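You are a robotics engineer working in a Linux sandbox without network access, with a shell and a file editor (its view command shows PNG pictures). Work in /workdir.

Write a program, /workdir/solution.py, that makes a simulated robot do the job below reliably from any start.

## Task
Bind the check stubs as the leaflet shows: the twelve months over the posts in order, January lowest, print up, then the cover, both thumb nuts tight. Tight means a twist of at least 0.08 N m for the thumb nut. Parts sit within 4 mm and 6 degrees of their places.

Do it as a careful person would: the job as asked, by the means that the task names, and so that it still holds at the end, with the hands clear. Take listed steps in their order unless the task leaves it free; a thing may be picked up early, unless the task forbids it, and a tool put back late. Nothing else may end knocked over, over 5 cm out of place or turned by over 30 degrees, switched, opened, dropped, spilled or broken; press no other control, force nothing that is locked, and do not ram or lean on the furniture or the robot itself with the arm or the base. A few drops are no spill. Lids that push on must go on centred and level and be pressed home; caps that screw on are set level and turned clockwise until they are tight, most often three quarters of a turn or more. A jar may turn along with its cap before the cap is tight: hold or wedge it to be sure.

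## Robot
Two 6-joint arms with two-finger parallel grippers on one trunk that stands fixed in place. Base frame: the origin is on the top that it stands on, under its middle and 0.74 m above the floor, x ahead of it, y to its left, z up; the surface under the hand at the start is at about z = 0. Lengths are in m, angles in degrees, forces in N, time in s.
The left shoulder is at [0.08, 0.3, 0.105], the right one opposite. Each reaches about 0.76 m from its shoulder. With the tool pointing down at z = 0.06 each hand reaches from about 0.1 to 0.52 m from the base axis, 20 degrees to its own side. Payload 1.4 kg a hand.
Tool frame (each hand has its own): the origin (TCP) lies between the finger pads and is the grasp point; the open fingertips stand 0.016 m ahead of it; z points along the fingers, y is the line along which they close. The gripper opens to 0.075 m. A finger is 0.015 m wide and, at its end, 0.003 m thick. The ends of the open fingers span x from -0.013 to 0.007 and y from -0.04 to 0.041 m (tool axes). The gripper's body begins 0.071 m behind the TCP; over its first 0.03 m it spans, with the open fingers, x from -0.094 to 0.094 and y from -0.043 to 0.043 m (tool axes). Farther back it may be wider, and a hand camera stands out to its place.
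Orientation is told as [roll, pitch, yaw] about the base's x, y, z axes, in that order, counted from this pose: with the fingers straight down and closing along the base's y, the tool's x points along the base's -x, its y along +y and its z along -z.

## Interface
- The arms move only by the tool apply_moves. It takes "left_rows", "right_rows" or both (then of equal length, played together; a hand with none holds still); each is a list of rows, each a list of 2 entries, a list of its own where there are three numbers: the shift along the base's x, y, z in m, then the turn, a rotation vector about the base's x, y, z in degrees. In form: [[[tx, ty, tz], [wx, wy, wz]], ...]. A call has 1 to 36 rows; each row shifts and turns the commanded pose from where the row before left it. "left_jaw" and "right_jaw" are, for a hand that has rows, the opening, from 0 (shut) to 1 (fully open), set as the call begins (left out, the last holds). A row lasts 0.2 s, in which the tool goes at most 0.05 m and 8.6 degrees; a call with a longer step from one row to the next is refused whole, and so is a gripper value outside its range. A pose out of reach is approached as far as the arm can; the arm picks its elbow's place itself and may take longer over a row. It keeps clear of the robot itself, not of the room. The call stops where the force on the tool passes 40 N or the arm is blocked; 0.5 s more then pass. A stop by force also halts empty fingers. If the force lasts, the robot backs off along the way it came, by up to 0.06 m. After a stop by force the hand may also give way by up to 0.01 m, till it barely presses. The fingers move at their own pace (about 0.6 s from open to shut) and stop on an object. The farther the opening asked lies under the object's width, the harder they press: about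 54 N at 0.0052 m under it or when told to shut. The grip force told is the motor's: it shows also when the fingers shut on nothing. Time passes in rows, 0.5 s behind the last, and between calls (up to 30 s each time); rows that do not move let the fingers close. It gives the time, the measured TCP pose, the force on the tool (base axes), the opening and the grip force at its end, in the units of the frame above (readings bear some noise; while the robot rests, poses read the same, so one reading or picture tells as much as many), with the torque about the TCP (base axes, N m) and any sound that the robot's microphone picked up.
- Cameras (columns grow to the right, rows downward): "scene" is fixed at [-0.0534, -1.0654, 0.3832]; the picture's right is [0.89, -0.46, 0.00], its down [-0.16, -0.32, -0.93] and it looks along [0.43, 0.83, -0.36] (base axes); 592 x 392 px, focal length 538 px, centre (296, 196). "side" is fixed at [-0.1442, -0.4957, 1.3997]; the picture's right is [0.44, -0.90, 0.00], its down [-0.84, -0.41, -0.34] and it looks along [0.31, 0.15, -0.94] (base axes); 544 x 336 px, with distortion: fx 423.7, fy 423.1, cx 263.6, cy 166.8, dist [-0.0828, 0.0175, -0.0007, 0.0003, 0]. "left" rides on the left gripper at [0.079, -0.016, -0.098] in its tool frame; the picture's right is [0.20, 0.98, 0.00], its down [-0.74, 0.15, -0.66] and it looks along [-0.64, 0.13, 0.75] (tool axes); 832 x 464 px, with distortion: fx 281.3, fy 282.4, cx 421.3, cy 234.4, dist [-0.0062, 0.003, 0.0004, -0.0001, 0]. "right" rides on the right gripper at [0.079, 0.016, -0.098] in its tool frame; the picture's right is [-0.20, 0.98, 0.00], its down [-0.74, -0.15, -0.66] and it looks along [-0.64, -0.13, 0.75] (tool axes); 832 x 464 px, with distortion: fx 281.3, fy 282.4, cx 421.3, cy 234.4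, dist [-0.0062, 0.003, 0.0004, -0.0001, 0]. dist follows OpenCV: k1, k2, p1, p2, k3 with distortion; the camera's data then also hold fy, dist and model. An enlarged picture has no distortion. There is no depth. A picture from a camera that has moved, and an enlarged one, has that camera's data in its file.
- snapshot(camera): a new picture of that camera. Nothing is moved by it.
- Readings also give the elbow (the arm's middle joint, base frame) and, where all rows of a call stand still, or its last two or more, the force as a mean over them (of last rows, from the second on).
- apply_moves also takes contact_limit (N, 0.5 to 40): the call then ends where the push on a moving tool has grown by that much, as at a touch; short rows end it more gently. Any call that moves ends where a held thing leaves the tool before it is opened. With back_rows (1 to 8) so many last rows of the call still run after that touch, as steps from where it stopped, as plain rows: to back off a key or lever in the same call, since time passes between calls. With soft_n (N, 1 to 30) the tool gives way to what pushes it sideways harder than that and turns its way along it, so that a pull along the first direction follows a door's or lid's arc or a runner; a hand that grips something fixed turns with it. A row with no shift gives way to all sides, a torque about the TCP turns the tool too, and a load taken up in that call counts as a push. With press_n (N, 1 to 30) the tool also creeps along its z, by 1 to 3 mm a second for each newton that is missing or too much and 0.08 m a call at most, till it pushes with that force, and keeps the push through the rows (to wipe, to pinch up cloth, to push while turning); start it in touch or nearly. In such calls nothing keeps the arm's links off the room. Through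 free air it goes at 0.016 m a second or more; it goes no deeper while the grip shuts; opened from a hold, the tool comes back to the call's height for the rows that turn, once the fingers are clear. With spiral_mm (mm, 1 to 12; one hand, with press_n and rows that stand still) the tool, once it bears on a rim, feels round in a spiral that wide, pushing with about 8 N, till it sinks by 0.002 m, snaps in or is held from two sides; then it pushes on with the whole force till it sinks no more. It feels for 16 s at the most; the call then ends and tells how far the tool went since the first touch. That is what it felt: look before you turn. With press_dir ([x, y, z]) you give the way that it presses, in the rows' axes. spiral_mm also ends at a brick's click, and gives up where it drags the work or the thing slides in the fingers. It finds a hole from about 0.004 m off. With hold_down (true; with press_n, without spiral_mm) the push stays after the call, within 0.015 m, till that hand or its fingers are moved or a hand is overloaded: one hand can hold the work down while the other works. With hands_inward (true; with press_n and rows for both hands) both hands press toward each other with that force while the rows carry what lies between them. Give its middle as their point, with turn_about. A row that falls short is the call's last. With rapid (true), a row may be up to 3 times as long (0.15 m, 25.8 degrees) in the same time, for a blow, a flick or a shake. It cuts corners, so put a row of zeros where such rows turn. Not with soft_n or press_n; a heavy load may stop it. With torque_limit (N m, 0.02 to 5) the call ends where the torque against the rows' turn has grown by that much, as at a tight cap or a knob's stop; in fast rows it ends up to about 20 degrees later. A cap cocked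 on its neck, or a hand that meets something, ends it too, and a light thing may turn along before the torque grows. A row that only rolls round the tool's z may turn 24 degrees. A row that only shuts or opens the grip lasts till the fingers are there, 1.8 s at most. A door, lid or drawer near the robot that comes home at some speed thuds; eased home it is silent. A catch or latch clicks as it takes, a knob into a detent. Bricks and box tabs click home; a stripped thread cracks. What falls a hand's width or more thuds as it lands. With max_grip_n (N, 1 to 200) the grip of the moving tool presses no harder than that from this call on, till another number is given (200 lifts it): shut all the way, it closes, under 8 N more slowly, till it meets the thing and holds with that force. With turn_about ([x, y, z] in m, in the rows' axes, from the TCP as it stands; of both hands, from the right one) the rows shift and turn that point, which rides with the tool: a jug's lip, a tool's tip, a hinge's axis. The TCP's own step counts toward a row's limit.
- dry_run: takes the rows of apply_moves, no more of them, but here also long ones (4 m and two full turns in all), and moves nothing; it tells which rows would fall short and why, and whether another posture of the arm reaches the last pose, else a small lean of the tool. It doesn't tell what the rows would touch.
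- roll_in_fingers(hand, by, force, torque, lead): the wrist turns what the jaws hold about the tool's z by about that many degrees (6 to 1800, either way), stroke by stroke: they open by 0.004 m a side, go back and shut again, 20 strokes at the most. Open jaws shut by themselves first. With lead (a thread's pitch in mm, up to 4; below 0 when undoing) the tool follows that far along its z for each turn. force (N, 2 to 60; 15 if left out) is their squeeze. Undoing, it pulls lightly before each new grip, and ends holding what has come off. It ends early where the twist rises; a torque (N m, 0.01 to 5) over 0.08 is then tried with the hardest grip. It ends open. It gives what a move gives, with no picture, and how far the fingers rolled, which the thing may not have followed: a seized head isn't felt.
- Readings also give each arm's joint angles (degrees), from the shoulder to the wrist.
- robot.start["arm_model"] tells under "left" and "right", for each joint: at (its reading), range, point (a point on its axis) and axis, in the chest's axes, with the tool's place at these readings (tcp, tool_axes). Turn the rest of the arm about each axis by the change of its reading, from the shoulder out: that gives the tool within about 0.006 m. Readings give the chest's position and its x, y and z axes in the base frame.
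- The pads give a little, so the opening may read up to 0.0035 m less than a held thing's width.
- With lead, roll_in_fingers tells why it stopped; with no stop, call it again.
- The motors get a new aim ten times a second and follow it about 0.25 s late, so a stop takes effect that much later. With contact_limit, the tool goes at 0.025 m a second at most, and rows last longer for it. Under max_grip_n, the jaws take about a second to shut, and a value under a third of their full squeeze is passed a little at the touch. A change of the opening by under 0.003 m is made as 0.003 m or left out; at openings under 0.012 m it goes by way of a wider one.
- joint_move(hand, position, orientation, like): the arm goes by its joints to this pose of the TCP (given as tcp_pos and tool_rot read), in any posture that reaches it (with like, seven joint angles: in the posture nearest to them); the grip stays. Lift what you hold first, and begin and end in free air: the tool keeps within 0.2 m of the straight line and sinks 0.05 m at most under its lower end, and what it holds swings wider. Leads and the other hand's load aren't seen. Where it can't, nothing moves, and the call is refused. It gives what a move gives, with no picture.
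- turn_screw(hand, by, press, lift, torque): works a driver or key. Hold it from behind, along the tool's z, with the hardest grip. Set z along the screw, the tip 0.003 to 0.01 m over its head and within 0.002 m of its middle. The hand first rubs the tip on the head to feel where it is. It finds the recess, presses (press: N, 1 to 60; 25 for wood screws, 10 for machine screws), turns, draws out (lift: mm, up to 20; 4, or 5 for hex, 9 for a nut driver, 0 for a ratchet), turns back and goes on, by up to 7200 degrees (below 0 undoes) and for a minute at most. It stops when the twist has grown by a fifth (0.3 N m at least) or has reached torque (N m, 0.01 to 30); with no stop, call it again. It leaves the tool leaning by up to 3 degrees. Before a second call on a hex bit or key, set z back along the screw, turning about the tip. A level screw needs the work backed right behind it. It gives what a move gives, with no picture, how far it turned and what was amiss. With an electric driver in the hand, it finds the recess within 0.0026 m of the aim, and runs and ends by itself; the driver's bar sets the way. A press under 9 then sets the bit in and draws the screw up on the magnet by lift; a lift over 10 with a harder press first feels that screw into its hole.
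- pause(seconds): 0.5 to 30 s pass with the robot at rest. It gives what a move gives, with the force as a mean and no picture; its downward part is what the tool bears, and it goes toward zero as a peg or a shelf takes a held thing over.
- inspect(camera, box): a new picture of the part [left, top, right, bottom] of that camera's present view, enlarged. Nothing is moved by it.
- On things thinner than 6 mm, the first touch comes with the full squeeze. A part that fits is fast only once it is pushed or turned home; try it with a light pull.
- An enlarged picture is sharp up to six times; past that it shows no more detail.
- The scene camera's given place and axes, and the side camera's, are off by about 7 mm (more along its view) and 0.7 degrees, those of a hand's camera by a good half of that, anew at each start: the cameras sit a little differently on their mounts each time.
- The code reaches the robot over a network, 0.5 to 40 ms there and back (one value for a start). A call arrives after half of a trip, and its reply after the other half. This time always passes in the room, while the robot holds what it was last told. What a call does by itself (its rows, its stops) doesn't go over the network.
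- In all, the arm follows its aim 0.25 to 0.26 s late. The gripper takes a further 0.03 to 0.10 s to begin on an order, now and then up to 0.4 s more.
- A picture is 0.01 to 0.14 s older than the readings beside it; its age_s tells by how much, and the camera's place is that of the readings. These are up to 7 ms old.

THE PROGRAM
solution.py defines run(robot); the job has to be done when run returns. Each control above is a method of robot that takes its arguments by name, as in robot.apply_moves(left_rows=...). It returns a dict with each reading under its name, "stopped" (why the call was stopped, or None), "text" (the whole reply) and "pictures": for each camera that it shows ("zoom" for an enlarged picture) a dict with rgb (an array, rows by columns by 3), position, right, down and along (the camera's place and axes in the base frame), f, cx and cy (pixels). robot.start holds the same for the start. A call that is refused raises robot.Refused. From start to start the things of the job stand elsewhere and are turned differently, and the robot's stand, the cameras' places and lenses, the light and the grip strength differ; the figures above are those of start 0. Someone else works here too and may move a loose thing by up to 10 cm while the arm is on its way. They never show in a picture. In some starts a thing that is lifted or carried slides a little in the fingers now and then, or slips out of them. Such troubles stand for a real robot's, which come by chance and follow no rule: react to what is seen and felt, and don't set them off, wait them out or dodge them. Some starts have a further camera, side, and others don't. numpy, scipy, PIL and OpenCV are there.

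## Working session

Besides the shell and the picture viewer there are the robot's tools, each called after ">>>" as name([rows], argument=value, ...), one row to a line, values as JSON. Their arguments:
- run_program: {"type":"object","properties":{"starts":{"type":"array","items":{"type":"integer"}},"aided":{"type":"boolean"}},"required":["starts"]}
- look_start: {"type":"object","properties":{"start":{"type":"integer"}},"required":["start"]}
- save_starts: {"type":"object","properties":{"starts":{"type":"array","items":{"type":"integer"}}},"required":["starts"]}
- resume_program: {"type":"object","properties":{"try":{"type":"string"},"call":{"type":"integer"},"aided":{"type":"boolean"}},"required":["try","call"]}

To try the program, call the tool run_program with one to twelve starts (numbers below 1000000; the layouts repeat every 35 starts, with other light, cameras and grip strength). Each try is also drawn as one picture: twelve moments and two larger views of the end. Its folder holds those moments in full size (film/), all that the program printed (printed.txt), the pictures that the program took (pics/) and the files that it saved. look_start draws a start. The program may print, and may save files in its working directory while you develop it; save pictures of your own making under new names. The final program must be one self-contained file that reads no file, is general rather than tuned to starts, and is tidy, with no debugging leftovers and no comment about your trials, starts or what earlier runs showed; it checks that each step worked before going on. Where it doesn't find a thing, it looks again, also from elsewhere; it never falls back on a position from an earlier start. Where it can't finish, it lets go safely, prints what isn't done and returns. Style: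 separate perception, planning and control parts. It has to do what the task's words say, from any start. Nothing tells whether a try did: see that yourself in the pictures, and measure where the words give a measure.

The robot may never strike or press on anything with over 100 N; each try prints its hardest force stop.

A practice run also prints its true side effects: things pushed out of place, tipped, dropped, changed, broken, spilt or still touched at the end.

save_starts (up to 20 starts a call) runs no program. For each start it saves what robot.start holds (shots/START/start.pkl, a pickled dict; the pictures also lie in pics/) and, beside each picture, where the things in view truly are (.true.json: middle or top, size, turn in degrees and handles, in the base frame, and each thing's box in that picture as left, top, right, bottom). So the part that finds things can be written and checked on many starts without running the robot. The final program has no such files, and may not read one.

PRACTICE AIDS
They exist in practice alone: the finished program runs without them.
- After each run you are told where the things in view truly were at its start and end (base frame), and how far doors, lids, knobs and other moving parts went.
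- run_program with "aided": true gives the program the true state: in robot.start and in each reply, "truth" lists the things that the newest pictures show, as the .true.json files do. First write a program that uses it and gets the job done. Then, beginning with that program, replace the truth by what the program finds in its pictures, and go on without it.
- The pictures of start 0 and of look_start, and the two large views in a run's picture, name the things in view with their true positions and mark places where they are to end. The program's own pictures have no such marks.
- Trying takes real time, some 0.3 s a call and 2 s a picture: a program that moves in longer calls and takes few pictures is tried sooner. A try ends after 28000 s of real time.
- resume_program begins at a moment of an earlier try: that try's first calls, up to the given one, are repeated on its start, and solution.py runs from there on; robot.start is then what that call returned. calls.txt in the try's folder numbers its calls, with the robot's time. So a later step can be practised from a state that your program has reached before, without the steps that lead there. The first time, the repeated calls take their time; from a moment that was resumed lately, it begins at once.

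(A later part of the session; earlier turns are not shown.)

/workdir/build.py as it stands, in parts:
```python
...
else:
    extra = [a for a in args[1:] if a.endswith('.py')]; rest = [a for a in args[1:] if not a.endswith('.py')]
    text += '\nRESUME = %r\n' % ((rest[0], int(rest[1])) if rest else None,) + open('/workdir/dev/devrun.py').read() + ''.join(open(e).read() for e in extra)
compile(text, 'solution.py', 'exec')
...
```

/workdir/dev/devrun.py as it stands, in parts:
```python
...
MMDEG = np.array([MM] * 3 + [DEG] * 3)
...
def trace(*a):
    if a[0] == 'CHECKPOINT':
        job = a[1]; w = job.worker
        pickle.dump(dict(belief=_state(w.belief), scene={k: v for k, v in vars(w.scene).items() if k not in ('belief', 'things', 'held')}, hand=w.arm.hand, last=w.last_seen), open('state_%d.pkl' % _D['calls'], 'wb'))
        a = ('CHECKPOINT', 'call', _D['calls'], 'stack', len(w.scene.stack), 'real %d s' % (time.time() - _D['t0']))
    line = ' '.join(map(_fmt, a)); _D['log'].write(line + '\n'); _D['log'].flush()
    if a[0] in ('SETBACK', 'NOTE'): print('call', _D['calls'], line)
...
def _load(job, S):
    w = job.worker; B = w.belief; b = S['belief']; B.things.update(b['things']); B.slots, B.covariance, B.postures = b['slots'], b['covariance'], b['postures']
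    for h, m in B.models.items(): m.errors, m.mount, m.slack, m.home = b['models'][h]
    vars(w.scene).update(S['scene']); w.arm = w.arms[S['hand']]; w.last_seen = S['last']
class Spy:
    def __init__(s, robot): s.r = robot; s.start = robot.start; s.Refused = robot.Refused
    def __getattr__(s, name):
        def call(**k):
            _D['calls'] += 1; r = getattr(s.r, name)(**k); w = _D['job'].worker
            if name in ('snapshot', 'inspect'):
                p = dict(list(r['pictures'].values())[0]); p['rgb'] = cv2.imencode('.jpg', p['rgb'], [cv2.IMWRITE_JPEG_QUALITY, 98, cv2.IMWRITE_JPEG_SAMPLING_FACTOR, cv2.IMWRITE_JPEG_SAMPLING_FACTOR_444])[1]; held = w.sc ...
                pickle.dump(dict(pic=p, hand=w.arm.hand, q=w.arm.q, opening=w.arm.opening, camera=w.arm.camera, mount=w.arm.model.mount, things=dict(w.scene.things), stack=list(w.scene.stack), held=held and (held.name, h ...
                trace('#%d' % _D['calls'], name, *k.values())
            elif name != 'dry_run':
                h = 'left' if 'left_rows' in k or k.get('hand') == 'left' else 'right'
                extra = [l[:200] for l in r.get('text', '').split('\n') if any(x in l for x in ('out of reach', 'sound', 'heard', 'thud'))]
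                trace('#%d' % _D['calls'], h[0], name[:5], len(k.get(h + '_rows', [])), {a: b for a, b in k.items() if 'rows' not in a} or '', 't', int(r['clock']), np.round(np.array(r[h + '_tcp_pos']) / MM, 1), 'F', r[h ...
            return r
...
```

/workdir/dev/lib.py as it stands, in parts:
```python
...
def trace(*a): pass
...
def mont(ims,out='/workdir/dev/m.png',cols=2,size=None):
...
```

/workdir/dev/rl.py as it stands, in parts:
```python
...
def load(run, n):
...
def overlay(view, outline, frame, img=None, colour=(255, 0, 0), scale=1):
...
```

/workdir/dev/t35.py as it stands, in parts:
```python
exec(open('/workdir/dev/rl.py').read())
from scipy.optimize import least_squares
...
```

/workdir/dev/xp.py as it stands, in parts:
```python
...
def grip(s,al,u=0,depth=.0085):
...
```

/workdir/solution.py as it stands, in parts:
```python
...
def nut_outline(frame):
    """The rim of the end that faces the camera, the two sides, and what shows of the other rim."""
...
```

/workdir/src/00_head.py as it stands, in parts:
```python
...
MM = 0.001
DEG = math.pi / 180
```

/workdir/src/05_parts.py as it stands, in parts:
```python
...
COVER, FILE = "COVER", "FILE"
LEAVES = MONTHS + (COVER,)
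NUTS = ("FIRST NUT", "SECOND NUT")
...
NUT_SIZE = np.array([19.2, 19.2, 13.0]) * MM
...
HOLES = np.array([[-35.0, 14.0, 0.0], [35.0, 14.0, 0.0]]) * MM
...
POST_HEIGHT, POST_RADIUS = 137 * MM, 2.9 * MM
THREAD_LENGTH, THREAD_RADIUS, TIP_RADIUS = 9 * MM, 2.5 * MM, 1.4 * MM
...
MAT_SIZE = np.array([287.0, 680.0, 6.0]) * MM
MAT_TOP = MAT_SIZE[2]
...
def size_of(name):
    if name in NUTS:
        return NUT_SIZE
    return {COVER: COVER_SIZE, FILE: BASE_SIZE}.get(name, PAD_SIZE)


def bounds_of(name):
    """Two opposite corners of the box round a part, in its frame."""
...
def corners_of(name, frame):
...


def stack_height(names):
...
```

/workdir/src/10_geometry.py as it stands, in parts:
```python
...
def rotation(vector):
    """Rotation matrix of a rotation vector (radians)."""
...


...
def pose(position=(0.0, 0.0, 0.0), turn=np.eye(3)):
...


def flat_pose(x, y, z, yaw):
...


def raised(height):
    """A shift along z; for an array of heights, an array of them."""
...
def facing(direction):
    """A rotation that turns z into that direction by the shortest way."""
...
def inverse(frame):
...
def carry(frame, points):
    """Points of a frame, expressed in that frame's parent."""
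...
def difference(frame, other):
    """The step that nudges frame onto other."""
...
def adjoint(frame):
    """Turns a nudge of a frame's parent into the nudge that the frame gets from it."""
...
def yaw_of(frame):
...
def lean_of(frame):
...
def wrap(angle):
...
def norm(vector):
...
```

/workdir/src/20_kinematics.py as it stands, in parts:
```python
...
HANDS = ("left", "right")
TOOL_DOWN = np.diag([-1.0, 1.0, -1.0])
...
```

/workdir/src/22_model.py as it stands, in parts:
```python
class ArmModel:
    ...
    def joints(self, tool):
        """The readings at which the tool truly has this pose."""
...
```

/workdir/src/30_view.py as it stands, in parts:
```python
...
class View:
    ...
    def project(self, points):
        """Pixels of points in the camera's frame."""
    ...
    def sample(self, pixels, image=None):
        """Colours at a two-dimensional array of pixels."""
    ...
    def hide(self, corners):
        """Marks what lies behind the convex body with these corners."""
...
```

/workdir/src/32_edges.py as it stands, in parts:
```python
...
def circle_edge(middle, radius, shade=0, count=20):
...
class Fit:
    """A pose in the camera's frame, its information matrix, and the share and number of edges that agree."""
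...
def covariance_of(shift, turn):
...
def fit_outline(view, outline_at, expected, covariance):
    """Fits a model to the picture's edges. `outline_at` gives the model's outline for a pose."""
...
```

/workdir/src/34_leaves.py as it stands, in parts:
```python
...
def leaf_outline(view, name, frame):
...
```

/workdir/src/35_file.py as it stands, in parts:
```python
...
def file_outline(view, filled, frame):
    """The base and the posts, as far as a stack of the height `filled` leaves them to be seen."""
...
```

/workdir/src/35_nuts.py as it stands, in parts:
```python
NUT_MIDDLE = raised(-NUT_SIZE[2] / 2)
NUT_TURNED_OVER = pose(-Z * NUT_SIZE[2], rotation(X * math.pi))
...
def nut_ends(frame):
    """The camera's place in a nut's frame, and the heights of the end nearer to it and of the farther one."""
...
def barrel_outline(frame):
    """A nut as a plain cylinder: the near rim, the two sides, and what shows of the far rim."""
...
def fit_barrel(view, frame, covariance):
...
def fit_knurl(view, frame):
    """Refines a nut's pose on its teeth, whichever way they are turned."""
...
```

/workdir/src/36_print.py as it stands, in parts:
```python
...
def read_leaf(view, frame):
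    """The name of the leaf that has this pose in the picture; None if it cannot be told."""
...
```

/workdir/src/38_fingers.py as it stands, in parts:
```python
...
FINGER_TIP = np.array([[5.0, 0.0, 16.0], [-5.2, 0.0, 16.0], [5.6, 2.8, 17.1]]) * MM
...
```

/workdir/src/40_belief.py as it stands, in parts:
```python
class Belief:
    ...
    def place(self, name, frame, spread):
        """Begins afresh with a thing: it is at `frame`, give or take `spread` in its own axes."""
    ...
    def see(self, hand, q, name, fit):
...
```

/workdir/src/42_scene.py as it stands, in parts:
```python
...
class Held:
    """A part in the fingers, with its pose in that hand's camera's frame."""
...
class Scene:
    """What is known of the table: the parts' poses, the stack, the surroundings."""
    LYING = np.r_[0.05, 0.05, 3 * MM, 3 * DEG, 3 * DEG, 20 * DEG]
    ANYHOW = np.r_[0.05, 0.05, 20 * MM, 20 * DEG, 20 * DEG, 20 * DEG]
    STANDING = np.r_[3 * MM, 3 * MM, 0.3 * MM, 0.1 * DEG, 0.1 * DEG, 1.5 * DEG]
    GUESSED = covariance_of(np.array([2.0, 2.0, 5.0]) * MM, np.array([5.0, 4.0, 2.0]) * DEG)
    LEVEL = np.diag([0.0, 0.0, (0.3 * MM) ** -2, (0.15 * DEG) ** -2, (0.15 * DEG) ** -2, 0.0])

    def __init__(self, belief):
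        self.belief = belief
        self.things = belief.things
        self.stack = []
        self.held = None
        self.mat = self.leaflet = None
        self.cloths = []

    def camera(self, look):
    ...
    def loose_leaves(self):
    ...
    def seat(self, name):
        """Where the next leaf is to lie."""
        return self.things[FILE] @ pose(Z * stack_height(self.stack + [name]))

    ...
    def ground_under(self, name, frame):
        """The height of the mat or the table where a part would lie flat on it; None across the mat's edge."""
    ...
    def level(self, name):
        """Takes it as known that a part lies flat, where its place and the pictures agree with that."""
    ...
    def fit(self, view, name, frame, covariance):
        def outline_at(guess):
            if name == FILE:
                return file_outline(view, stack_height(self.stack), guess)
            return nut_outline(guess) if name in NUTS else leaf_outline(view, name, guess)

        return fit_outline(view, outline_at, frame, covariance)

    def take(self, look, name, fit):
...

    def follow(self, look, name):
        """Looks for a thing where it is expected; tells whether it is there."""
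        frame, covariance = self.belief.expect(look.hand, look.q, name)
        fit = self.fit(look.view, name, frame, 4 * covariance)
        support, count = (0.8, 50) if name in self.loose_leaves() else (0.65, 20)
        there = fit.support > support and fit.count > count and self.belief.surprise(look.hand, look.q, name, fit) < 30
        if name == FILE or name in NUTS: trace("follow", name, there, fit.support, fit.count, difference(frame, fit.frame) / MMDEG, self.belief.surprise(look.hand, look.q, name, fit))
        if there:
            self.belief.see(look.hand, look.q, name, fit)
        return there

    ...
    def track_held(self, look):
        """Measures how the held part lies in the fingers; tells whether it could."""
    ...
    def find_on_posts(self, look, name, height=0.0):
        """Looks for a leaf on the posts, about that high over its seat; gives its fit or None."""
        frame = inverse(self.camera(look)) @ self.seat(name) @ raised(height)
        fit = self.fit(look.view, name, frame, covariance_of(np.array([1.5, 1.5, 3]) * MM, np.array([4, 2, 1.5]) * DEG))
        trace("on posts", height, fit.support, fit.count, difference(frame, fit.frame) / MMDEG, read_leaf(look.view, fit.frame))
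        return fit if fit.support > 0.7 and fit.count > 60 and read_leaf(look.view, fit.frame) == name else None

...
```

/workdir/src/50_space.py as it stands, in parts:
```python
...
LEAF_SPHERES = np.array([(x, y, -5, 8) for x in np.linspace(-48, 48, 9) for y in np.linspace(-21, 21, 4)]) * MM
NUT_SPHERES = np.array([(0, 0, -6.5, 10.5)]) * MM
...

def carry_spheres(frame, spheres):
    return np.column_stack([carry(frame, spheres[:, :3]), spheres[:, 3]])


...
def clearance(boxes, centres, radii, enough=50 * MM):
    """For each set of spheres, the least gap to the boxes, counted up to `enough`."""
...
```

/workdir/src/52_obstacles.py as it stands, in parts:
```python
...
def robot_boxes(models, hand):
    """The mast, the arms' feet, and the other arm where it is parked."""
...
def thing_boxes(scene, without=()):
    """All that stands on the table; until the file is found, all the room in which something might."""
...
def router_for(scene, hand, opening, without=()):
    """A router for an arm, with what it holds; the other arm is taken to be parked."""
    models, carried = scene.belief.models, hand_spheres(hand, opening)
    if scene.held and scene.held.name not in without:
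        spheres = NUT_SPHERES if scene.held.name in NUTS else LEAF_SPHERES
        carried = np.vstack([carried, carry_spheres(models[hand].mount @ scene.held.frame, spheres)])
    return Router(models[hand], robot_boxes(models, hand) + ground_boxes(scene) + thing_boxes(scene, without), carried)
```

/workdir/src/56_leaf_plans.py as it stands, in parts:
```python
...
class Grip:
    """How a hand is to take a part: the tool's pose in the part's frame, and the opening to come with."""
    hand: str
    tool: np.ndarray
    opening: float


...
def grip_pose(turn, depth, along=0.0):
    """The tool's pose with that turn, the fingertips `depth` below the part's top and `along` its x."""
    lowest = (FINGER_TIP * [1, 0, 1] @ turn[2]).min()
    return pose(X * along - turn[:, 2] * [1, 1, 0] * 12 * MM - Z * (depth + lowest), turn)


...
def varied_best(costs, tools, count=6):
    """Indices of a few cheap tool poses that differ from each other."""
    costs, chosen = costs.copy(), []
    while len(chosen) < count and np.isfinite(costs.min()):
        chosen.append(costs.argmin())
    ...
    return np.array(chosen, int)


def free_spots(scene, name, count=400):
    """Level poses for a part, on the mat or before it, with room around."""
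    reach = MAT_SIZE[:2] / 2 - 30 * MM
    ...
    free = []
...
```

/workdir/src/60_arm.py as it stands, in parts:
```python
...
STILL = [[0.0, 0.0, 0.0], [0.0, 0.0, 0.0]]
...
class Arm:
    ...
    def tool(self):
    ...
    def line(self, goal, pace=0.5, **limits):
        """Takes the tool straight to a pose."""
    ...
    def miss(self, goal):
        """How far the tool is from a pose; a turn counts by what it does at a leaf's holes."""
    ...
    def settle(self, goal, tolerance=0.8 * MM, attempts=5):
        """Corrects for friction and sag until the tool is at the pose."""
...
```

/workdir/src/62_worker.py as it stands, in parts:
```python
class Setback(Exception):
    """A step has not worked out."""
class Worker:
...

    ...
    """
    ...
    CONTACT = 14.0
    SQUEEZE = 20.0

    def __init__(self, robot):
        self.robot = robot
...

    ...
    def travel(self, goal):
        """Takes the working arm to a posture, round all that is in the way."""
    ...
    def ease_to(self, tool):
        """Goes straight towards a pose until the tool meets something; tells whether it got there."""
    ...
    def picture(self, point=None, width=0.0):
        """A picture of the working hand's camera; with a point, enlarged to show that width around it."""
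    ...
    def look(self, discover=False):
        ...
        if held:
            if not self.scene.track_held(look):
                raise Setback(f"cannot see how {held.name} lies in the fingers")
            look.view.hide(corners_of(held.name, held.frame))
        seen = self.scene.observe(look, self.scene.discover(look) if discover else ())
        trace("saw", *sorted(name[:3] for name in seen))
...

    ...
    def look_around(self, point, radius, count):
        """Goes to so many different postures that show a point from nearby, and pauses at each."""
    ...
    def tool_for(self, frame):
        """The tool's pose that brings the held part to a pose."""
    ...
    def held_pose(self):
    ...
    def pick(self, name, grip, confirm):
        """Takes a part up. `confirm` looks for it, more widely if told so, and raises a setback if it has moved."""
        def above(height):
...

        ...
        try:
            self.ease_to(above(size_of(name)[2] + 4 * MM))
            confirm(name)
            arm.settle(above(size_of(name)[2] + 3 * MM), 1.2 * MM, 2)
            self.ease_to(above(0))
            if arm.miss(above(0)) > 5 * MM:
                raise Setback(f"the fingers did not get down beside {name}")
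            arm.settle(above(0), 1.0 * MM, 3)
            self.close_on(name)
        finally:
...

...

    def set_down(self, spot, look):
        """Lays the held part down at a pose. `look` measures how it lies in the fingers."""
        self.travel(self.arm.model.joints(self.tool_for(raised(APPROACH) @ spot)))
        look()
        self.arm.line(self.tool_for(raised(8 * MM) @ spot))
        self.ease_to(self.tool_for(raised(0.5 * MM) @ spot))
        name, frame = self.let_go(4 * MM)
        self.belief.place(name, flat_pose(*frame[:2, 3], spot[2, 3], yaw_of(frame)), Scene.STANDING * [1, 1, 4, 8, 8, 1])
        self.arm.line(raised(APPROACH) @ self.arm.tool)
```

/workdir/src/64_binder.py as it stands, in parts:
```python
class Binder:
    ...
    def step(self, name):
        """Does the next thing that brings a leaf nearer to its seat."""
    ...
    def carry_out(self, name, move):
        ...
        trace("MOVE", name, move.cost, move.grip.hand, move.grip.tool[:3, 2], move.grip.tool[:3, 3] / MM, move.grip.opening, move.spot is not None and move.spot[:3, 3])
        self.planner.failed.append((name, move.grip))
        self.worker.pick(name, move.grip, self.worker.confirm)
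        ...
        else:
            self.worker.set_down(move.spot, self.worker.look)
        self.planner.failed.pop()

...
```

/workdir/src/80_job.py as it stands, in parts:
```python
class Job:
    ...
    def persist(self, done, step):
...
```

```bash
cd /workdir; mkdir -p bak; cp -r src bak/src_a; rm src/56_leaf_plans.py
cat > src/56_plans.py <<'EOF'
APPROACH = 45 * MM
HOVER, ENTRY = 8 * MM, 9 * MM


@dataclass
class Grip:
    """How a hand is to take a part: the tool's pose in the part's frame, and the opening to come with."""
    hand: str
    tool: np.ndarray
    opening: float


@dataclass
class Move:
    """A grip, and the pose to let the part go at; without a pose it goes to the file."""
    cost: float = math.inf
    grip: Grip = None
    spot: np.ndarray = None


def leaning_tool(about, lean):
    """The tool pointing down, leant about its closing line and then turned about the upright."""
    return rotation(Z * about) @ rotation(Y * lean) @ TOOL_DOWN


def grip_pose(turn, depth, along=0.0):
    """The tool's pose with that turn, the fingertips `depth` below the part's top and `along` its x."""
    lowest = (FINGER_TIP * [1, 0, 1] @ turn[2]).min()
    return pose(X * along - turn[:, 2] * [1, 1, 0] * 12 * MM - Z * (depth + lowest), turn)


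def varied_best(costs, tools, count=6):
    """Indices of a few cheap tool poses that differ from each other."""
    costs, chosen = costs.copy(), []
    while len(chosen) < count and np.isfinite(costs.min()):
        chosen.append(costs.argmin())
        costs[np.linalg.norm(tools - tools[chosen[-1]], axis=(1, 2)) < 0.3] = np.inf
    return np.array(chosen, int)


class Planner:
    """Chooses how to take a part so that it can be brought to the file, at once or after setting it down.

    A planner for a kind of part adds `grips` (tool poses and how much each is disliked) and their `delivery` costs.
    """
    SIDE_ROOMS = (6.5 * MM, 3.5 * MM)
    DETOUR, DEAD_END = 3.0, 50.0

    def __init__(self, scene):
        self.scene = scene
        self.failed = []

    def picking(self, hand, name, frames, tools):
        """For a part at each of the frames and each tool pose: the cost of taking it so, and the opening."""
        tools = frames[:, None] @ tools
        costs, openings = np.full(tools.shape[:2], np.inf), np.zeros(tools.shape[:2])
        for rank, room in enumerate(self.SIDE_ROOMS):
            opening, wanted = size_of(name)[1] + 2 * room, np.isinf(costs)
            router = router_for(self.scene, hand, opening, [name])
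            costs[wanted], openings[wanted] = router.strain(tools[wanted]) + 0.7 * rank, opening
            wanted &= np.isfinite(costs)
            costs[wanted] += router.strain(raised(APPROACH) @ tools[wanted], 3 * MM) / 2
        return costs, openings

    def taking(self, hand, name):
        """The cost of each grip where the part lies, and the openings. A grip like one that has failed costs more."""
        frame, (tools, dislikes) = self.scene.things[name], self.grips(name)
        (costs,), (openings,) = self.picking(hand, name, frame[None], tools)
        for failed_hand, failed_tool in self.failed:
            apart = np.linalg.norm((frame @ tools - failed_tool) * [1, 1, 1, 8], axis=(1, 2))
            costs += (failed_hand == hand) * 1.5 * np.exp(-apart / 0.4)
        return costs + dislikes, openings

    def at_turn_of(self, name):
        """A planner for the time when all the leaves before this part are on the posts."""
        later = copy.copy(self)
        later.scene = copy.copy(self.scene)
        later.scene.stack = list(itertools.takewhile(lambda leaf: leaf != name, LEAVES))
        return later

    def direct(self, name):
        """The best way to take a part straight to the file."""
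        tools, best = self.grips(name)[0], Move()
        for hand in HANDS:
            costs, openings = self.taking(hand, name)
            costs += self.delivery(hand, name)
            if costs.min() < best.cost:
                best = Move(costs.min(), Grip(hand, tools[costs.argmin()], openings[costs.argmin()]))
        return best

    def detour(self, name):
        """The best way to take a part now to a place from which it can go to the file when its turn comes."""
        tools, best = self.grips(name)[0], Move()
        spots = self.spots(name)
        onward = self.at_turn_of(name).onward(name, spots)
        for hand in HANDS:
            costs, openings = self.taking(hand, name)
            chosen = varied_best(costs, tools)
            totals = self.picking(hand, name, spots, tools[chosen])[0] + costs[chosen] + onward[:, None] + self.DETOUR
            if totals.min(initial=np.inf) < best.cost:
                spot, index = np.unravel_index(totals.argmin(), totals.shape)
                best = Move(totals.min(), Grip(hand, tools[chosen[index]], openings[chosen[index]]), spots[spot])
        return best

    def onward(self, name, spots):
        """The cost of getting a part that is let go at each of these poses to the file."""
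        rests = np.array([self.rest(name, spot) for spot in spots]).reshape(-1, 4, 4)
        (tools, dislikes), onward = self.grips(name), self.DEAD_END + 10 * (1 - rests[:, 2, 2])
        for hand in HANDS:
            costs = self.delivery(hand, name) + dislikes
            chosen = varied_best(costs, tools)
            totals = self.picking(hand, name, rests, tools[chosen])[0] + costs[chosen]
            onward = np.minimum(onward, totals.min(1, initial=np.inf))
        return onward + np.linalg.norm(spots[:, :2, 3] - self.scene.things[FILE][:2, 3], axis=1)

    def plan(self, name):
        direct = self.direct(name)
        return direct if direct.cost < self.DETOUR + 1 else min(direct, self.detour(name), key=lambda move: move.cost)

    def precaution(self, name):
        """A move that takes a part away while it can be, if the growing stack would wall it in; else None."""
        def ease(planner):
            return min(planner.taking(hand, name)[0].min() for hand in HANDS)

        later = ease(self.at_turn_of(name))
        if later > self.DETOUR and ease(self) < later - 0.5:
            move = self.detour(name)
            return move if move.cost < self.DEAD_END else None
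        return None

    def way_out(self, hand, name, tool):
        """The best pose to set a part down at that is held with this tool pose; None if there is none."""
        spots = self.spots(name)
        costs = self.picking(hand, name, spots, tool[None])[0][:, 0] + self.at_turn_of(name).onward(name, spots)
        return spots[costs.argmin()] if np.isfinite(costs.min(initial=np.inf)) else None

    def spots(self, name, count=400):
        """Level poses for a part, on the mat or before it, with room around."""
        scene, reach = self.scene, MAT_SIZE[:2] / 2 - 30 * MM
        drawn = np.random.default_rng(2).uniform([-reach[0] - 0.12, -reach[1], -math.pi], [*reach, math.pi], (4000, 3))
        spots = np.array([scene.mat @ flat_pose(x, y, size_of(name)[2], yaw) for x, y, yaw in drawn])
        spheres = spheres_of(name)
        centres = spheres[:, :3] @ np.swapaxes(spots[:, :3, :3], 1, 2) + spots[:, None, :3, 3]
        gaps = clearance(thing_boxes(scene, [name]) + robot_boxes(scene.belief.models, None), centres, spheres[:, 3])
        free = []
        for spot in spots[(gaps > 12 * MM) & (spots[:, 0, 3] > 0.1)]:
            ground = scene.ground_under(name, spot)
            if ground is not None and len(free) < count:
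                free.append(raised(ground - MAT_TOP) @ spot)
        return np.array(free).reshape(-1, 4, 4)

    def rest(self, name, spot):
        """Where a part that is let go at a pose comes to lie."""
        return spot
EOF
cat > src/57_leaf_plans.py <<'EOF'
class LeafPlanner(Planner):
    LEANS = np.array([np.eye(4)] + [pose(turn=rotation(axis * 4 * DEG)) for axis in (X, -X, Y, -Y)])

    @staticmethod
    @functools.cache
    def grips(name):
        """Grips across a leaf's width. A lean towards the camera shows a post best."""
        tools, dislikes = [], []
        for about, lean, along, spare in itertools.product((0, 180), range(-35, 31, 5), range(-42, 43, 14), (2, 4)):
            tools.append(grip_pose(leaning_tool(about * DEG, lean * DEG), size_of(name)[2] - spare * MM, along * MM))
            dislikes.append(abs(lean + 20) / 40 + (along / 30) ** 2 + (spare - 2) / 2)
        return np.array(tools), np.array(dislikes)

    def delivery(self, hand, name):
        return self.threading(hand, name, self.grips(name)[0])[0]

    def over_posts(self, name, height):
        """A leaf's pose with its underside that high over the posts' tips."""
        return self.scene.things[FILE] @ raised(POST_HEIGHT + size_of(name)[2] + height)

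    def threading(self, hand, name, tools):
        """For each tool pose in the leaf's frame: the cost, the leaf's lean, and the lowest height that it can go to."""
        router = router_for(self.scene, hand, size_of(name)[1] + 2 * self.SIDE_ROOMS[0], [name])
        entry = sum(router.strain(self.over_posts(name, height) @ self.LEANS[:, None] @ tools) / 2
                    for height in (HOVER, -ENTRY)) + 1.5 * (np.arange(len(self.LEANS)) > 0)[:, None]
        costs, leans, lowest = entry.min(0), self.LEANS[entry.argmin(0)], np.full(len(tools), -ENTRY)
        seat = stack_height(self.scene.stack) - POST_HEIGHT + 2 * MM
        going = np.isfinite(costs)
        for height in np.linspace(-ENTRY, seat, math.ceil(abs(seat + ENTRY) / (6 * MM)) + 1)[1:]:
            going[going] = np.isfinite(router.strain(self.over_posts(name, height) @ tools[going], 2 * MM))
            lowest[going] = height
        lowest = np.maximum(lowest, seat)
        return costs + np.maximum(lowest - seat - 55 * MM, 0) / (20 * MM), leans, lowest
EOF
cat > src/58_nut_plans.py <<'EOF'
@dataclass
class Stroke:
    """A clockwise turn of a nut on its post: the tool's first pose in the frame of the seat, and the angle."""
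    cost: float
    hand: str
    tool: np.ndarray
    angle: float


class NutPlanner(Planner):
    SPIN = 15 * DEG
    SPINS = np.array([flat_pose(0, 0, 0, -angle) for angle in np.arange(0, 2 * math.pi - 1e-6, SPIN)])
    SCREWING_LEANS = np.arange(-35, 21, 5) * DEG
    OTHER_LEANS = np.array([30, 50, 60, 90, 145, 155, -50, -60, -90, -145, -155]) * DEG

    def __init__(self, scene):
        super().__init__(scene)
        self.screwing = np.array([grip_pose(leaning_tool(0, lean), NUT_SIZE[2] - 3 * MM) for lean in self.SCREWING_LEANS])
        others = np.array([NUT_MIDDLE @ pose(turn=leaning_tool(0, lean)) @ raised(-12 * MM) for lean in self.OTHER_LEANS])
        self.tools = (self.SPINS @ np.concatenate([self.screwing, others])[:, None]).reshape(-1, 4, 4)
        self.dislikes = np.r_[np.abs(self.SCREWING_LEANS + 10 * DEG) / (30 * DEG), np.ones(len(others))]

    def grips(self, name):
        """Grips across a nut's knurl, from all sides."""
        return self.tools, np.repeat(self.dislikes, len(self.SPINS))

    def delivery(self, hand, name):
        costs = [stroke.cost for stroke in self.strokes(hand, name, self.screwing)]
        return np.repeat(costs + [np.inf] * len(self.OTHER_LEANS), len(self.SPINS))

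    def strokes(self, hand, name, tools, heights=(0.0, THREAD_LENGTH + HOVER)):
        """For each tool pose in the nut's frame, the best stroke with it."""
        router = router_for(self.scene, hand, NUT_SIZE[1] + 2 * self.SIDE_ROOMS[0], [name])
        spun = self.SPINS[:, None] @ tools
        strain = sum(router.strain(self.scene.seat(name) @ raised(height) @ spun, 0.0) for height in heights) / len(heights)
        lengths = (6, 4, 2)
        costs = np.array([sum(np.roll(strain, -k, 0) for k in range(steps + 1)) / (steps + 1) + 6 / steps - 1
                          for steps in lengths])
        best = zip(*np.unravel_index(costs.reshape(-1, len(tools)).argmin(0), costs.shape[:2]), itertools.count())
        return [Stroke(costs[length, first, index], hand, spun[first, index], lengths[length] * self.SPIN)
                for length, first, index in best]

    def best_stroke(self, name):
        """The best stroke of either hand for a nut that sits on its post."""
        options = [(stroke.cost + dislike, stroke) for hand in HANDS
                   for stroke, dislike in zip(self.strokes(hand, name, self.screwing), self.dislikes)]
        return min(options, key=lambda option: option[0])[1]

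    def spots(self, name, count=400):
        """A nut may also be let go on its rim: it then falls upright or, if tipped farther, onto its side."""
        tips = np.resize(np.array([0, 0, 0, 25, 110]) * DEG, count)
        spots = []
        for spot, tip in zip(super().spots(name, count), tips):
            spin = wrap(yaw_of(spot) * 7) // self.SPIN * self.SPIN
            frame = NUT_MIDDLE @ pose(turn=rotation(X * tip) @ rotation(Z * spin)) @ inverse(NUT_MIDDLE)
            spots.append(raised(nut_height(frame) / 2 - NUT_SIZE[2] / 2) @ spot @ frame)
        return np.array(spots).reshape(-1, 4, 4)

    def rest(self, name, spot):
        return fallen_flat(spot)
EOF
cat >> src/35_nuts.py <<'EOF'


def without_spin(fit, like):
    """The fit of a round part, turned about its axis as `like` is, and telling nothing of that turn."""
    spin = flat_pose(0, 0, 0, yaw_of(inverse(fit.frame) @ like))
    information = fit.information - np.outer(fit.information[5], fit.information[5]) / (fit.information[5, 5] + 1e-9)
    back = adjoint(inverse(spin))
    return Fit(fit.frame @ spin, back.T @ information @ back, fit.support, fit.count)


def fit_nut(view, frame, covariance):
    """Fits a nut in an enlarged picture, about where it is expected."""
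    spread = np.sqrt(np.diag(covariance))
    rough = fit_barrel(view, frame, covariance_of(spread[:3] + 0.2 * MM, spread[3:] * [1, 1, 0] + 0.5 * DEG))
    return without_spin(fit_knurl(view, rough.frame), frame)


def shows_bore(view, frame):
    """Whether the end of a nut that faces the camera has the hole in it."""
    end = frame @ raised(nut_ends(frame)[1])
    middle, ring = (np.median(view.sample(view.project(carry(end, circle_edge(np.zeros(3), radius).points))[None]))
                    for radius in (1.5 * MM, 6.5 * MM))
    return abs(math.log((middle + 8) / (ring + 8))) > 0.3


def find_nut(view, camera, middle):
    """Looks in an enlarged picture for a nut that lies anyhow about that point; gives its fit or None."""
    axes = [rotation(Z * about * DEG) @ rotation(Y * tip * DEG) @ Z
            for tip, abouts in ((0, [0]), (27, range(0, 360, 45)), (60, range(0, 360, 45)), (90, range(0, 180, 20)))
            for about in abouts]
    spread = covariance_of(3 * MM, np.array([8, 8, 0.1]) * DEG)
    rough = [fit_barrel(view, inverse(camera) @ pose(middle, facing(axis)) @ inverse(NUT_MIDDLE), spread) for axis in axes]
    rough.sort(key=lambda fit: -fit.count * (fit.support - 0.5))
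    fit = max((fit_knurl(view, fit.frame) for fit in rough[:3]), key=lambda fit: fit.count * (fit.support - 0.5))
    eye = carry(inverse(fit.frame @ NUT_MIDDLE), np.zeros(3))
    trace("find nut", fit.support, fit.count, eye[2] / norm(eye), shows_bore(view, fit.frame))
    if fit.support < 0.8 or fit.count < 75 or abs(eye[2]) < 0.3 * norm(eye):
        return None
    if shows_bore(view, fit.frame) == (eye[2] > 0):
        fit = fit_knurl(view, fit.frame @ NUT_TURNED_OVER)
    return without_spin(fit, fit.frame)


def nut_middle(frame):
    return (frame @ NUT_MIDDLE)[:3, 3]


def nut_height(frame):
    """How tall a nut is in that pose."""
    return NUT_SIZE[2] * abs(frame[2, 2]) + NUT_SIZE[0] * norm(frame[:2, 2])


def fallen_flat(frame):
    """The pose that a nut on its rim falls into: on an end, or on its side."""
    axis = frame[:3, 2]
    on_end = abs(axis[2]) * NUT_SIZE[0] > norm(axis[:2]) * NUT_SIZE[2]
    flat = axis * ([0, 0, 1] if on_end else [1, 1, 0])
    rest = pose(nut_middle(frame), frame[:3, :3] @ facing(frame[:3, :3].T @ flat)) @ inverse(NUT_MIDDLE)
    return raised((nut_height(rest) - nut_height(frame)) / 2) @ rest
EOF
python3 - <<'EOF'
def sub(f,a,b,cnt=1):
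    s=open(f).read(); assert a in s,(f,a); open(f,'w').write(s.replace(a,b) if cnt==0 else s.replace(a,b,cnt))
sub('src/50_space.py','''def carry_spheres''','''def spheres_of(name):
    return NUT_SPHERES if name in NUTS else LEAF_SPHERES


def carry_spheres''')
sub('src/52_obstacles.py','''        spheres = NUT_SPHERES if scene.held.name in NUTS else LEAF_SPHERES
        carried = np.vstack([carried, carry_spheres(models[hand].mount @ scene.held.frame, spheres)])''','''        carried = np.vstack([carried, carry_spheres(models[hand].mount @ scene.held.frame, spheres_of(scene.held.name))])''')
EOF
```

```text
(no output)
```

```bash
cd /workdir; python3 - <<'EOF'
def sub(f,a,b,cnt=1):
    s=open(f).read(); assert a in s,(f,a); open(f,'w').write(s.replace(a,b) if cnt==0 else s.replace(a,b,cnt))
s=open('src/58_nut_plans.py').read()
a=s.index('        tips = np.resize'); b=s.index('        return np.array(spots)')
s=s[:a]+'''        spots = []
        for spot, tip, spin in zip(super().spots(name, count), itertools.cycle((0, 0, 0, 25, 110)), itertools.cycle(self.SPINS)):
            frame = NUT_MIDDLE @ pose(turn=rotation(X * tip * DEG)) @ spin @ inverse(NUT_MIDDLE)
            spots.append(raised((nut_height(frame) - NUT_SIZE[2]) / 2) @ spot @ frame)
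'''+s[b:]
open('src/58_nut_plans.py','w').write(s)
f='src/42_scene.py'
sub(f,'''        self.stack = []
''','''        self.stack, self.on_posts = [], []
''')
sub(f,'''        """Where the next leaf is to lie."""
''','''        """Where the next leaf is to lie, or a nut to sit."""
        if name in NUTS:
            return self.things[FILE] @ pose(HOLES[NUTS.index(name)] + Z * stack_height(LEAVES + (name,)))
''')
sub(f,'''        def outline_at(guess):
            if name == FILE:
                return file_outline(view, stack_height(self.stack), guess)
            return nut_outline(guess) if name in NUTS else leaf_outline(view, name, guess)

        return fit_outline(view, outline_at, frame, covariance)
''','''        if name in NUTS:
            return fit_nut(view, frame, covariance)
        if name == FILE:
            return fit_outline(view, functools.partial(file_outline, view, stack_height(self.stack)), frame, covariance)
        return fit_outline(view, functools.partial(leaf_outline, view, name), frame, covariance)
''')
sub(f,'''    def follow(self, look, name):''','''    def discover_nut(self, look, name, middle):
        """Looks for a nut about a point, in an enlarged picture; tells whether there is one, other than those known."""
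        fit = find_nut(look.view, self.camera(look), middle)
        if fit is None:
            return False
        frame = self.camera(look) @ fit.frame
        if any(norm(nut_middle(self.things[other]) - nut_middle(frame)) < 12 * MM
               for other in NUTS if other != name and other in self.things):
            return False
        self.belief.place(name, frame, self.ANYHOW)
        self.belief.see(look.hand, look.q, name, fit)
        self.level(name)
        return True

    def follow(self, look, name):''')
sub(f,"support, count = (0.8, 50) if name in self.loose_leaves() else (0.65, 20)","support, count = (0.8, 50) if name in (*self.loose_leaves(), *NUTS) else (0.65, 20)")
f='src/62_worker.py'
sub(f,'''            if not self.scene.track_held(look):
                raise Setback(f"cannot see how {held.name} lies in the fingers")
            look.view.hide(corners_of(held.name, held.frame))
''','''            close = self.picture(nut_middle(self.held_pose()), self.CLOSE_UP) if held.name in NUTS else look
            if not self.scene.track_held(close):
                raise Setback(f"cannot see how {held.name} lies in the fingers")
            look.view.hide(corners_of(held.name, held.frame))
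''')
sub(f,'''    SQUEEZE = 20.0
''','''    SQUEEZE = 20.0
    CLOSE_UP = 50 * MM
''')
sub(f,'''            self.ease_to(above(size_of(name)[2] + 4 * MM))
            confirm(name)
            arm.settle(above(size_of(name)[2] + 3 * MM), 1.2 * MM, 2)
            self.ease_to(above(0))
            if arm.miss(above(0)) > 5 * MM:
                raise Setback(f"the fingers did not get down beside {name}")
            arm.settle(above(0), 1.0 * MM, 3)
''','''            self.ease_to(above(size_of(name)[2] + 4 * MM))
            confirm(name)
            arm.settle(above(size_of(name)[2] + 3 * MM), 1.2 * MM, 2)
            if not self.ease_to(above(0)) or not arm.settle(above(0), 1.0 * MM, 4) and arm.miss(above(0)) > 3 * MM:
                raise Setback(f"the fingers did not get down beside {name}")
''')
sub(f,'''        self.belief.place(name, flat_pose(*frame[:2, 3], spot[2, 3], yaw_of(frame)), Scene.STANDING * [1, 1, 4, 8, 8, 1])
''','''        self.belief.place(name, pose(np.r_[frame[:2, 3] - spot[:2, 3], 0.0]) @ rest, Scene.SET_DOWN)
''')
sub(f,'''    def set_down(self, spot, look):
        """Lays the held part down at a pose. `look` measures how it lies in the fingers."""''','''    def set_down(self, spot, rest):
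        """Lets the held part go at a pose, from which it comes to lie at `rest`."""''')
sub(f,"        look()\n        self.arm.line(self.tool_for(raised(8","        self.look()\n        self.arm.line(self.tool_for(raised(8")
sub('src/42_scene.py','''    GUESSED =''','''    SET_DOWN = np.r_[3 * MM, 3 * MM, 1.2 * MM, 1 * DEG, 1 * DEG, 2 * DEG]
    GUESSED =''')
f='src/64_binder.py'
sub(f,'''        self.planner.failed.append((name, move.grip))''','''        self.planner.failed.append((move.grip.hand, self.scene.things[name] @ move.grip.tool))''')
sub(f,"self.worker.set_down(move.spot, self.worker.look)","self.worker.set_down(move.spot, self.planner.rest(name, move.spot))")
sub('src/42_scene.py',"read_leaf(look.view, fit.frame) == name else None","read_leaf(look.view, fit.frame) in (name, None) else None")
# log the commanded shift as well
sub('dev/devrun.py',"'t', int(r['clock']),","'d', np.round(np.sum([x[0] for x in k.get(h + '_rows', [STILL])], 0) / MM, 1), 't', int(r['clock']),")
EOF
cat > dev/x1.py <<'EOF'

def nut_confirm(w):
    def confirm(name, wide=False):
        middle = nut_middle(w.scene.things[name])
        w.look(wide)
        look = w.picture(middle, w.CLOSE_UP)
        if not w.scene.follow(look, name) and not w.scene.discover_nut(look, name, middle):
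            raise Setback('nut lost')
    return confirm

def EXPERIMENT(job):
    w, S = job.worker, job.scene
    job.persist(lambda: COVER in S.stack, lambda: job.binder.step(COVER))
    P = NutPlanner(S)
    for name in NUTS:
        middle = nut_middle(S.things[name])
        for _ in w.look_around(middle, 25 * MM, 1):
            w.look(); trace('NOTE', name, S.discover_nut(w.picture(middle, w.CLOSE_UP), name, middle), nut_middle(S.things[name]) / MM, lean_of(S.things[name]) / DEG)
    trace('CHECKPOINT', job)
    name = NUTS[0]
    t = time.time(); move = P.plan(name); trace('NOTE', time.time() - t, move.cost, move.grip.hand, move.grip.tool[:3, 2], move.spot)
    w.pick(name, move.grip, nut_confirm(w))
    w.look()
    arm = w.arm
    def stroke(): return P.strokes(arm.hand, name, w.tool_for(np.eye(4))[None])[0]
    st = stroke(); trace('NOTE', 'stroke', st.cost, st.angle / DEG, st.tool[:3, :3])
    spin = st.tool @ inverse(w.tool_for(np.eye(4)))
    def at(h): return w.tool_for(S.seat(name) @ raised(h) @ spin)
    w.travel(arm.model.joints(at(THREAD_LENGTH + HOVER + 4 * MM)))
    w.look()
    tip = carry(S.seat(name), Z * (THREAD_LENGTH - NUT_SIZE[2]))
    look = w.picture(tip, 40 * MM); look.view.hide(corners_of(name, S.held.frame)); S.follow(look, FILE)
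    arm.line(at(THREAD_LENGTH + 3 * MM)); arm.settle(at(THREAD_LENGTH + 3 * MM), 0.6 * MM, 5)
    trace('NOTE', 'over', difference(S.seat(name) @ spin, w.held_pose()) / MMDEG)
    w.look()
    trace('NOTE', 'over', difference(S.seat(name) @ spin, w.held_pose()) / MMDEG)
    trace('CHECKPOINT', job)
    for h in (7, 4, 1):
        ok = arm.line(at(h * MM), contact_limit=6)
        S.track_held(w.picture(nut_middle(w.held_pose()), w.CLOSE_UP))
        trace('NOTE', 'down', h, ok, difference(S.seat(name) @ spin, w.held_pose()) / MMDEG, arm.reply['text'][:300])
        if not ok: break
    trace('CHECKPOINT', job)
EOF
python3 - <<'EOF'
f='/workdir/dev/devrun.py'; s=open(f).read()
s=s.replace("if k not in ('belief', 'things', 'held')}, hand","if k not in ('belief', 'things', 'held')}, held=w.scene.held and (w.scene.held.name, w.scene.held.frame), hand")
s=s.replace("w.last_seen = S['last']","w.last_seen = S['last']\n    if S.get('held'): w.scene.held = Held(*S['held'])")
open(f,'w').write(s)
EOF
python3 build.py dev 011_start3 468 dev/x1.py; sed -n 466,470p runs/011_start3/calls.txt; grep -n -B3 "CHECKPOINT call 468" runs/011_start3/trace.txt | cut -c1-150
```

```text
2380 lines
466 639.5 s apply_moves
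467 639.5 s snapshot
468 640.7 s apply_moves
469 644.9 s apply_moves
470 646.2 s apply_moves
796-#467 snapshot left
797-#468 l apply 3  t 640 [278.  -83.7 181.6] F [-1.6, 2.4, -1.9] T [-0.04, -0.03, 0.02] w 65.1 0  
798-on posts 0 0.872 171 [ 0.07  0.1  -0.88 -0.04 -0.03  0.05] DECEMBER
799:CHECKPOINT call 468 stack 12 real 799 s
```

>>> resume_program(try="011_start3", call=468, aided=true)

```text
start 3: the program ran to its end; ended at 714 s after 70 calls; force stops 0; side effects: sf nut0 is still touched; picture: runs/012_start3/film.png
truly, at the start (base frame, m): stub file middle [0.269, -0.097, 0.081], turned -89.0 degrees; january stub pad middle [0.306, -0.379, 0.011], turned -87.0 degrees; february stub pad middle [0.176, -0.246, 0.011], turned -119.0 degrees; march stub pad middle [0.398, -0.241, 0.011], turned -89.0 degrees; april stub pad middle [0.295, 0.051, 0.011], turned -85.0 degrees; may stub pad middle [0.147, 0.195, 0.011], turned 104.0 degrees; june stub pad middle [0.436, 0.054, 0.011], turned 92.0 degrees; july stub pad middle [0.185, -0.386, 0.011], turned 51.0 degrees; august stub pad middle [0.401, -0.377, 0.011], turned -89.0 degrees; september stub pad middle [0.303, -0.243, 0.011], turned -85.0 degrees; october stub pad middle [0.19, 0.06, 0.011], turned 1.0 degrees; november stub pad middle [0.387, 0.189, 0.011], turned -87.0 degrees; december stub pad middle [0.292, 0.187, 0.011], turned -92.0 degrees; stub file cover middle [0.394, -0.094, 0.01], turned -91.0 degrees; thumb nut middle [0.197, -0.128, 0.013], turned -76.0 degrees; thumb nut middle [0.145, -0.019, 0.01], turned -29.0 degrees
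truly, at the end (base frame, m): stub file middle [0.269, -0.097, 0.081], turned -89.0 degrees; january stub pad middle [0.269, -0.097, 0.023], turned -89.0 degrees; february stub pad middle [0.268, -0.096, 0.033], turned -89.0 degrees; march stub pad middle [0.269, -0.097, 0.043], turned -88.0 degrees; april stub pad middle [0.269, -0.097, 0.053], turned -88.0 degrees; may stub pad middle [0.269, -0.098, 0.063], turned -88.0 degrees; june stub pad middle [0.268, -0.097, 0.072], turned -88.0 degrees; july stub pad middle [0.269, -0.098, 0.082], turned -88.0 degrees; august stub pad middle [0.268, -0.098, 0.092], turned -88.0 degrees; september stub pad middle [0.269, -0.097, 0.102], turned -88.0 degrees; october stub pad middle [0.268, -0.097, 0.112], turned -88.0 degrees; november stub pad middle [0.27, -0.098, 0.122], turned -89.0 degrees; december stub pad middle [0.268, -0.096, 0.132], turned -88.0 degrees; stub file cover middle [0.269, -0.097, 0.141], turned -89.0 degrees; thumb nut middle [0.285, -0.061, 0.162], turned -89.0 degrees; thumb nut middle [0.145, -0.019, 0.01], turned -29.0 degrees
call 502 NOTE FIRST NUT True [ 194.73 -128.86   12.34] 0.0355
call 505 NOTE SECOND NUT True [143.55 -19.16   9.41] 26.2
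call 505 NOTE 0.0767 0.833 left [ 0.57  0.   -0.82] None
call 524 NOTE stroke 0 90 [[-0.21 -0.97  0.15] [-0.79  0.25  0.56] [-0.58 -0.   -0.82]]
call 534 NOTE over [ 0.59 -0.18 12.89 -0.06 -0.27  0.15]
call 536 NOTE over [ 0.95 -0.25  9.99 -0.54  2.87  0.17]
call 538 NOTE down 7 False [ 1.13  0.54 10.3  -0.17  2.93  0.07] clock: 713.5left_tcp_pos: [0.2897, -0.0508, 0.1752]left_tool_rot: [3.4, -33.0, -18.1]left_wrist_force: [0.0, 0.1, -0.3]left_torque: [0.02, 0.02, 0.01]left_width: 0.0178left_grasp_force: 16.4left_joint angles: [62.9, 20.3, 0.0, 71.1, 66.3, 115.1, 40.8]left_elbow: [0.111, 0.201, 0.353]right_t
calls 538 real 697 s stack 13
```

```bash
cd /workdir; sed -n '/SECOND NUT/,$p' runs/012_start3/trace.txt | cut -c1-250; cat > dev/v.py <<'EOF'
exec(open('/workdir/dev/rl.py').read())
ims=[]
for n in map(int,sys.argv[2:]):
    L=load(sys.argv[1],n); v=L['view']; im=v.rgb.astype(np.uint8).copy(); back=inverse(L['camera'])
    if L['held']:
        name,fr=L['held']; overlay(v,barrel_outline(fr) if name in NUTS else leaf_outline(v,name,fr),fr,im,(0,255,0))
    for name,f in L['things'].items():
        fr=back@f
        if fr[2,3]>.03: overlay(v,barrel_outline(fr) if name in NUTS else file_outline(v,stack_height(L['stack']),fr) if name==FILE else leaf_outline(v,name,fr)[::2],fr,im)
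    cv2.putText(im,str(n),(5,25),0,.8,(255,255,0),2); ims.append(im)
mont(ims,size=(832,464) if len(ims)<5 else (624,348),cols=2 if len(ims)<5 else 3)
EOF
```

```text
NOTE SECOND NUT True [143.55 -19.16   9.41] 26.2
CHECKPOINT call 505 stack 13 real 635 s
NOTE 0.0767 0.833 left [ 0.57  0.   -0.82] None
#506 r apply 20  d [ 221.5 -452.5  199.8] t 686 [ 308.3 -414.2  298.3] F [0.0, 0.1, -1.5] T [-0.01, -0.02, -0.02] w 67.1 0  
#507 l apply 1 {'left_jaw': 0.42933333333333334, 'max_grip_n': 200} d [0. 0. 0.] t 687 [308.7 414.5 299.1] F [1.0, -0.1, 0.6] T [0.0, -0.03, 0.02] w 32.1 0.2  
#508 l apply 23  d [-108.6 -533.  -228. ] t 693 [ 197.9 -118.7   73.5] F [-0.5, 0.6, 0.1] T [0.04, -0.01, -0.01] w 32.1 0  
#509 snapshot left
follow FILE True 0.962 128 [-1.22  4.09 -0.81 -0.5   0.14  0.01] 14.2
saw FIL
#510 inspect left [348, 77, 514, 170]
follow FIRST NUT True 0.993 141 [-1.73 -0.59  0.64 -0.09  0.53 -0.  ] 16.8
#511 l apply 4 {'contact_limit': 14.0} d [  4.3   0.4 -30.4] t 695 [ 202.6 -119.3   43.8] F [0.1, 0.0, 1.1] T [0.01, 0.01, 0.0] w 32.1 0  
#512 snapshot left
follow FILE True 0.936 103 [-0.1   1.48 -0.25 -0.19 -0.03 -0.5 ] 5.94
saw FIL
#513 inspect left [335, 119, 516, 220]
follow FIRST NUT True 0.979 139 [-1.26 -0.2   0.44 -0.06  0.24 -0.  ] 7.56
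#514 l apply 1  d [-0.7  1.  -1.4] t 696 [ 202.  -117.4   41.5] F [-0.9, 1.1, 0.2] T [0.01, -0.06, 0.01] w 32.1 0  
#515 l apply 1  d [-0.2 -0.9  0.9] t 696 [ 202.6 -118.4   41.6] F [-0.3, -4.3, 0.4] T [0.03, -0.05, 0.03] w 32.1 0.1  
#516 l apply 3 {'contact_limit': 14.0} d [ -1.   -0.2 -15.2] t 698 [ 201.2 -118.3   28.2] F [-0.4, 0.8, 0.0] T [-0.01, -0.02, -0.01] w 32.1 0.1  
#517 l apply 1  d [-1.1 -0.8 -1.8] t 698 [ 200.8 -118.8   24.6] F [0.2, -4.2, 2.8] T [0.06, 0.08, 0.0] w 32.1 0.4  
#518 l apply 1  d [-0.8 -0.3  1.8] t 699 [ 199.6 -117.6   24.5] F [-0.2, 0.8, -0.8] T [-0.01, -0.01, 0.0] w 32.1 0.1  
#519 l apply 1  d [ 0.4 -1.5  1.9] t 700 [ 201.  -119.3   27.4] F [0.0, -0.2, -1.2] T [0.02, 0.01, -0.01] w 32.1 0  
#520 l apply 1  d [ 0.1  0.6 -1. ] t 701 [ 201.1 -118.5   27. ] F [-1.4, 5.9, -0.8] T [0.02, 0.02, -0.03] w 32.1 0  
#521 l apply 1 {'left_jaw': 0.0, 'max_grip_n': 20.0} d [0. 0. 0.] t 702 [ 201.3 -119.9   27.1] F [-0.5, 4.6, -0.1] T [-0.04, 0.0, -0.05] w 18.0 17.1  
#522 l apply 5  d [ 0.5  0.6 46.6] t 704 [ 201.  -117.8   68. ] F [0.3, 0.4, -2.0] T [-0.03, -0.02, 0.01] w 18.0 16.4  
#523 snapshot left
#524 inspect left [329, 149, 515, 253]
held 0.989 91 [-1.13 -1.33  0.86 -0.15  0.07 -0.  ]
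follow FILE True 0.97 129 [ 0.37  1.02  0.03 -0.43 -0.01 -0.15] 2.91
saw FIL
NOTE stroke 0 90 [[-0.21 -0.97  0.15] [-0.79  0.25  0.56] [-0.58 -0.   -0.82]]
#525 l apply 9  d [ 88.6  67.5 115.5] t 707 [288.4 -52.2 186.4] F [0.2, -0.5, 0.6] T [0.04, -0.01, 0.01] w 18.0 16.8  
#526 snapshot left
#527 inspect left [325, 149, 514, 254]
held 0.989 90 [-0.68 -0.09  0.25  0.23  0.19  0.  ]
follow FILE True 0.811 30 [ 0.87 -0.06  0.41  0.06 -0.07 -0.03] 2.02
saw COV FIL
#528 inspect left [356, 121, 501, 202]
follow FILE False 0.615 16 [ 0.17 -1.41  0.78  0.01 -0.08  0.31] 2.56
#529 l apply 3  d [  1.    1.4 -12.4] t 708 [289.6 -49.9 175.1] F [0.5, -2.8, 1.8] T [0.03, 0.05, 0.0] w 17.8 16.2  
#530 l apply 1  d [-0.2 -1.  -1.1] t 709 [289.6 -50.  175. ] F [1.0, -2.4, 4.2] T [0.03, 0.06, -0.07] w 17.8 16.4  
#531 l apply 1  d [-0.3 -0.9 -1. ] t 709 [288.3 -52.1 175.1] F [2.7, -4.6, 3.4] T [0.06, 0.07, -0.08] w 17.8 16.7  
#532 l apply 1  d [-0.2  0.4 -1.1] t 710 [289.5 -51.3 174.9] F [1.1, -1.0, 1.7] T [0.02, 0.02, 0.0] w 17.8 16.3  
#533 l apply 1  d [-0.3  0.3 -0.9] t 711 [289.  -51.7 175. ] F [1.1, -2.7, 3.5] T [0.05, 0.06, -0.01] w 17.8 16.6  
#534 l apply 1  d [-0.3  0.4 -1. ] t 712 [289.4 -51.5 174.8] F [0.2, 1.6, 0.3] T [-0.04, 0.0, 0.0] w 17.8 17.2  
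NOTE over [ 0.59 -0.18 12.89 -0.06 -0.27  0.15]
#535 snapshot left
#536 inspect left [325, 149, 514, 255]
held 0.979 95 [ 0.13 -0.01 -2.87 -0.43  3.14 -0.01]
follow FILE False 0.765 13 [-0.12 -1.98  0.21 -0.21 -0.06 -0.02] 10.7
saw COV
NOTE over [ 0.95 -0.25  9.99 -0.54  2.87  0.17]
CHECKPOINT call 536 stack 13 real 690 s
#537 l apply 3 {'contact_limit': 6} d [-1.   0.3 -3.5] t 713 [289.7 -50.8 175.2] F [0.0, 0.1, -0.3] T [0.02, 0.02, 0.01] w 17.8 16.4 STOP stopped in row 2 (left hand): the force on the tool changed by as much as was asked; the commanded pose now lies
#538 inspect left [326, 143, 514, 249]
held 0.98 96 [ 0.07 -0.   -0.02 -0.07 -0.    0.  ]
NOTE down 7 False [ 1.13  0.54 10.3  -0.17  2.93  0.07] clock: 713.5left_tcp_pos: [0.2897, -0.0508, 0.1752]left_tool_rot: [3.4, -33.0, -18.1]left_wrist_force: [0.0, 0.1, -0.3]left_torque: [0.02, 0.02, 0.01]left_width: 0.0178left_grasp_force: 16.4left
CHECKPOINT call 538 stack 13 real 697 s
```

```bash
cd /workdir; python3 dev/v.py 012_start3 510 513 524 526 527 528 535 536 538
```

```text
(no output)
```

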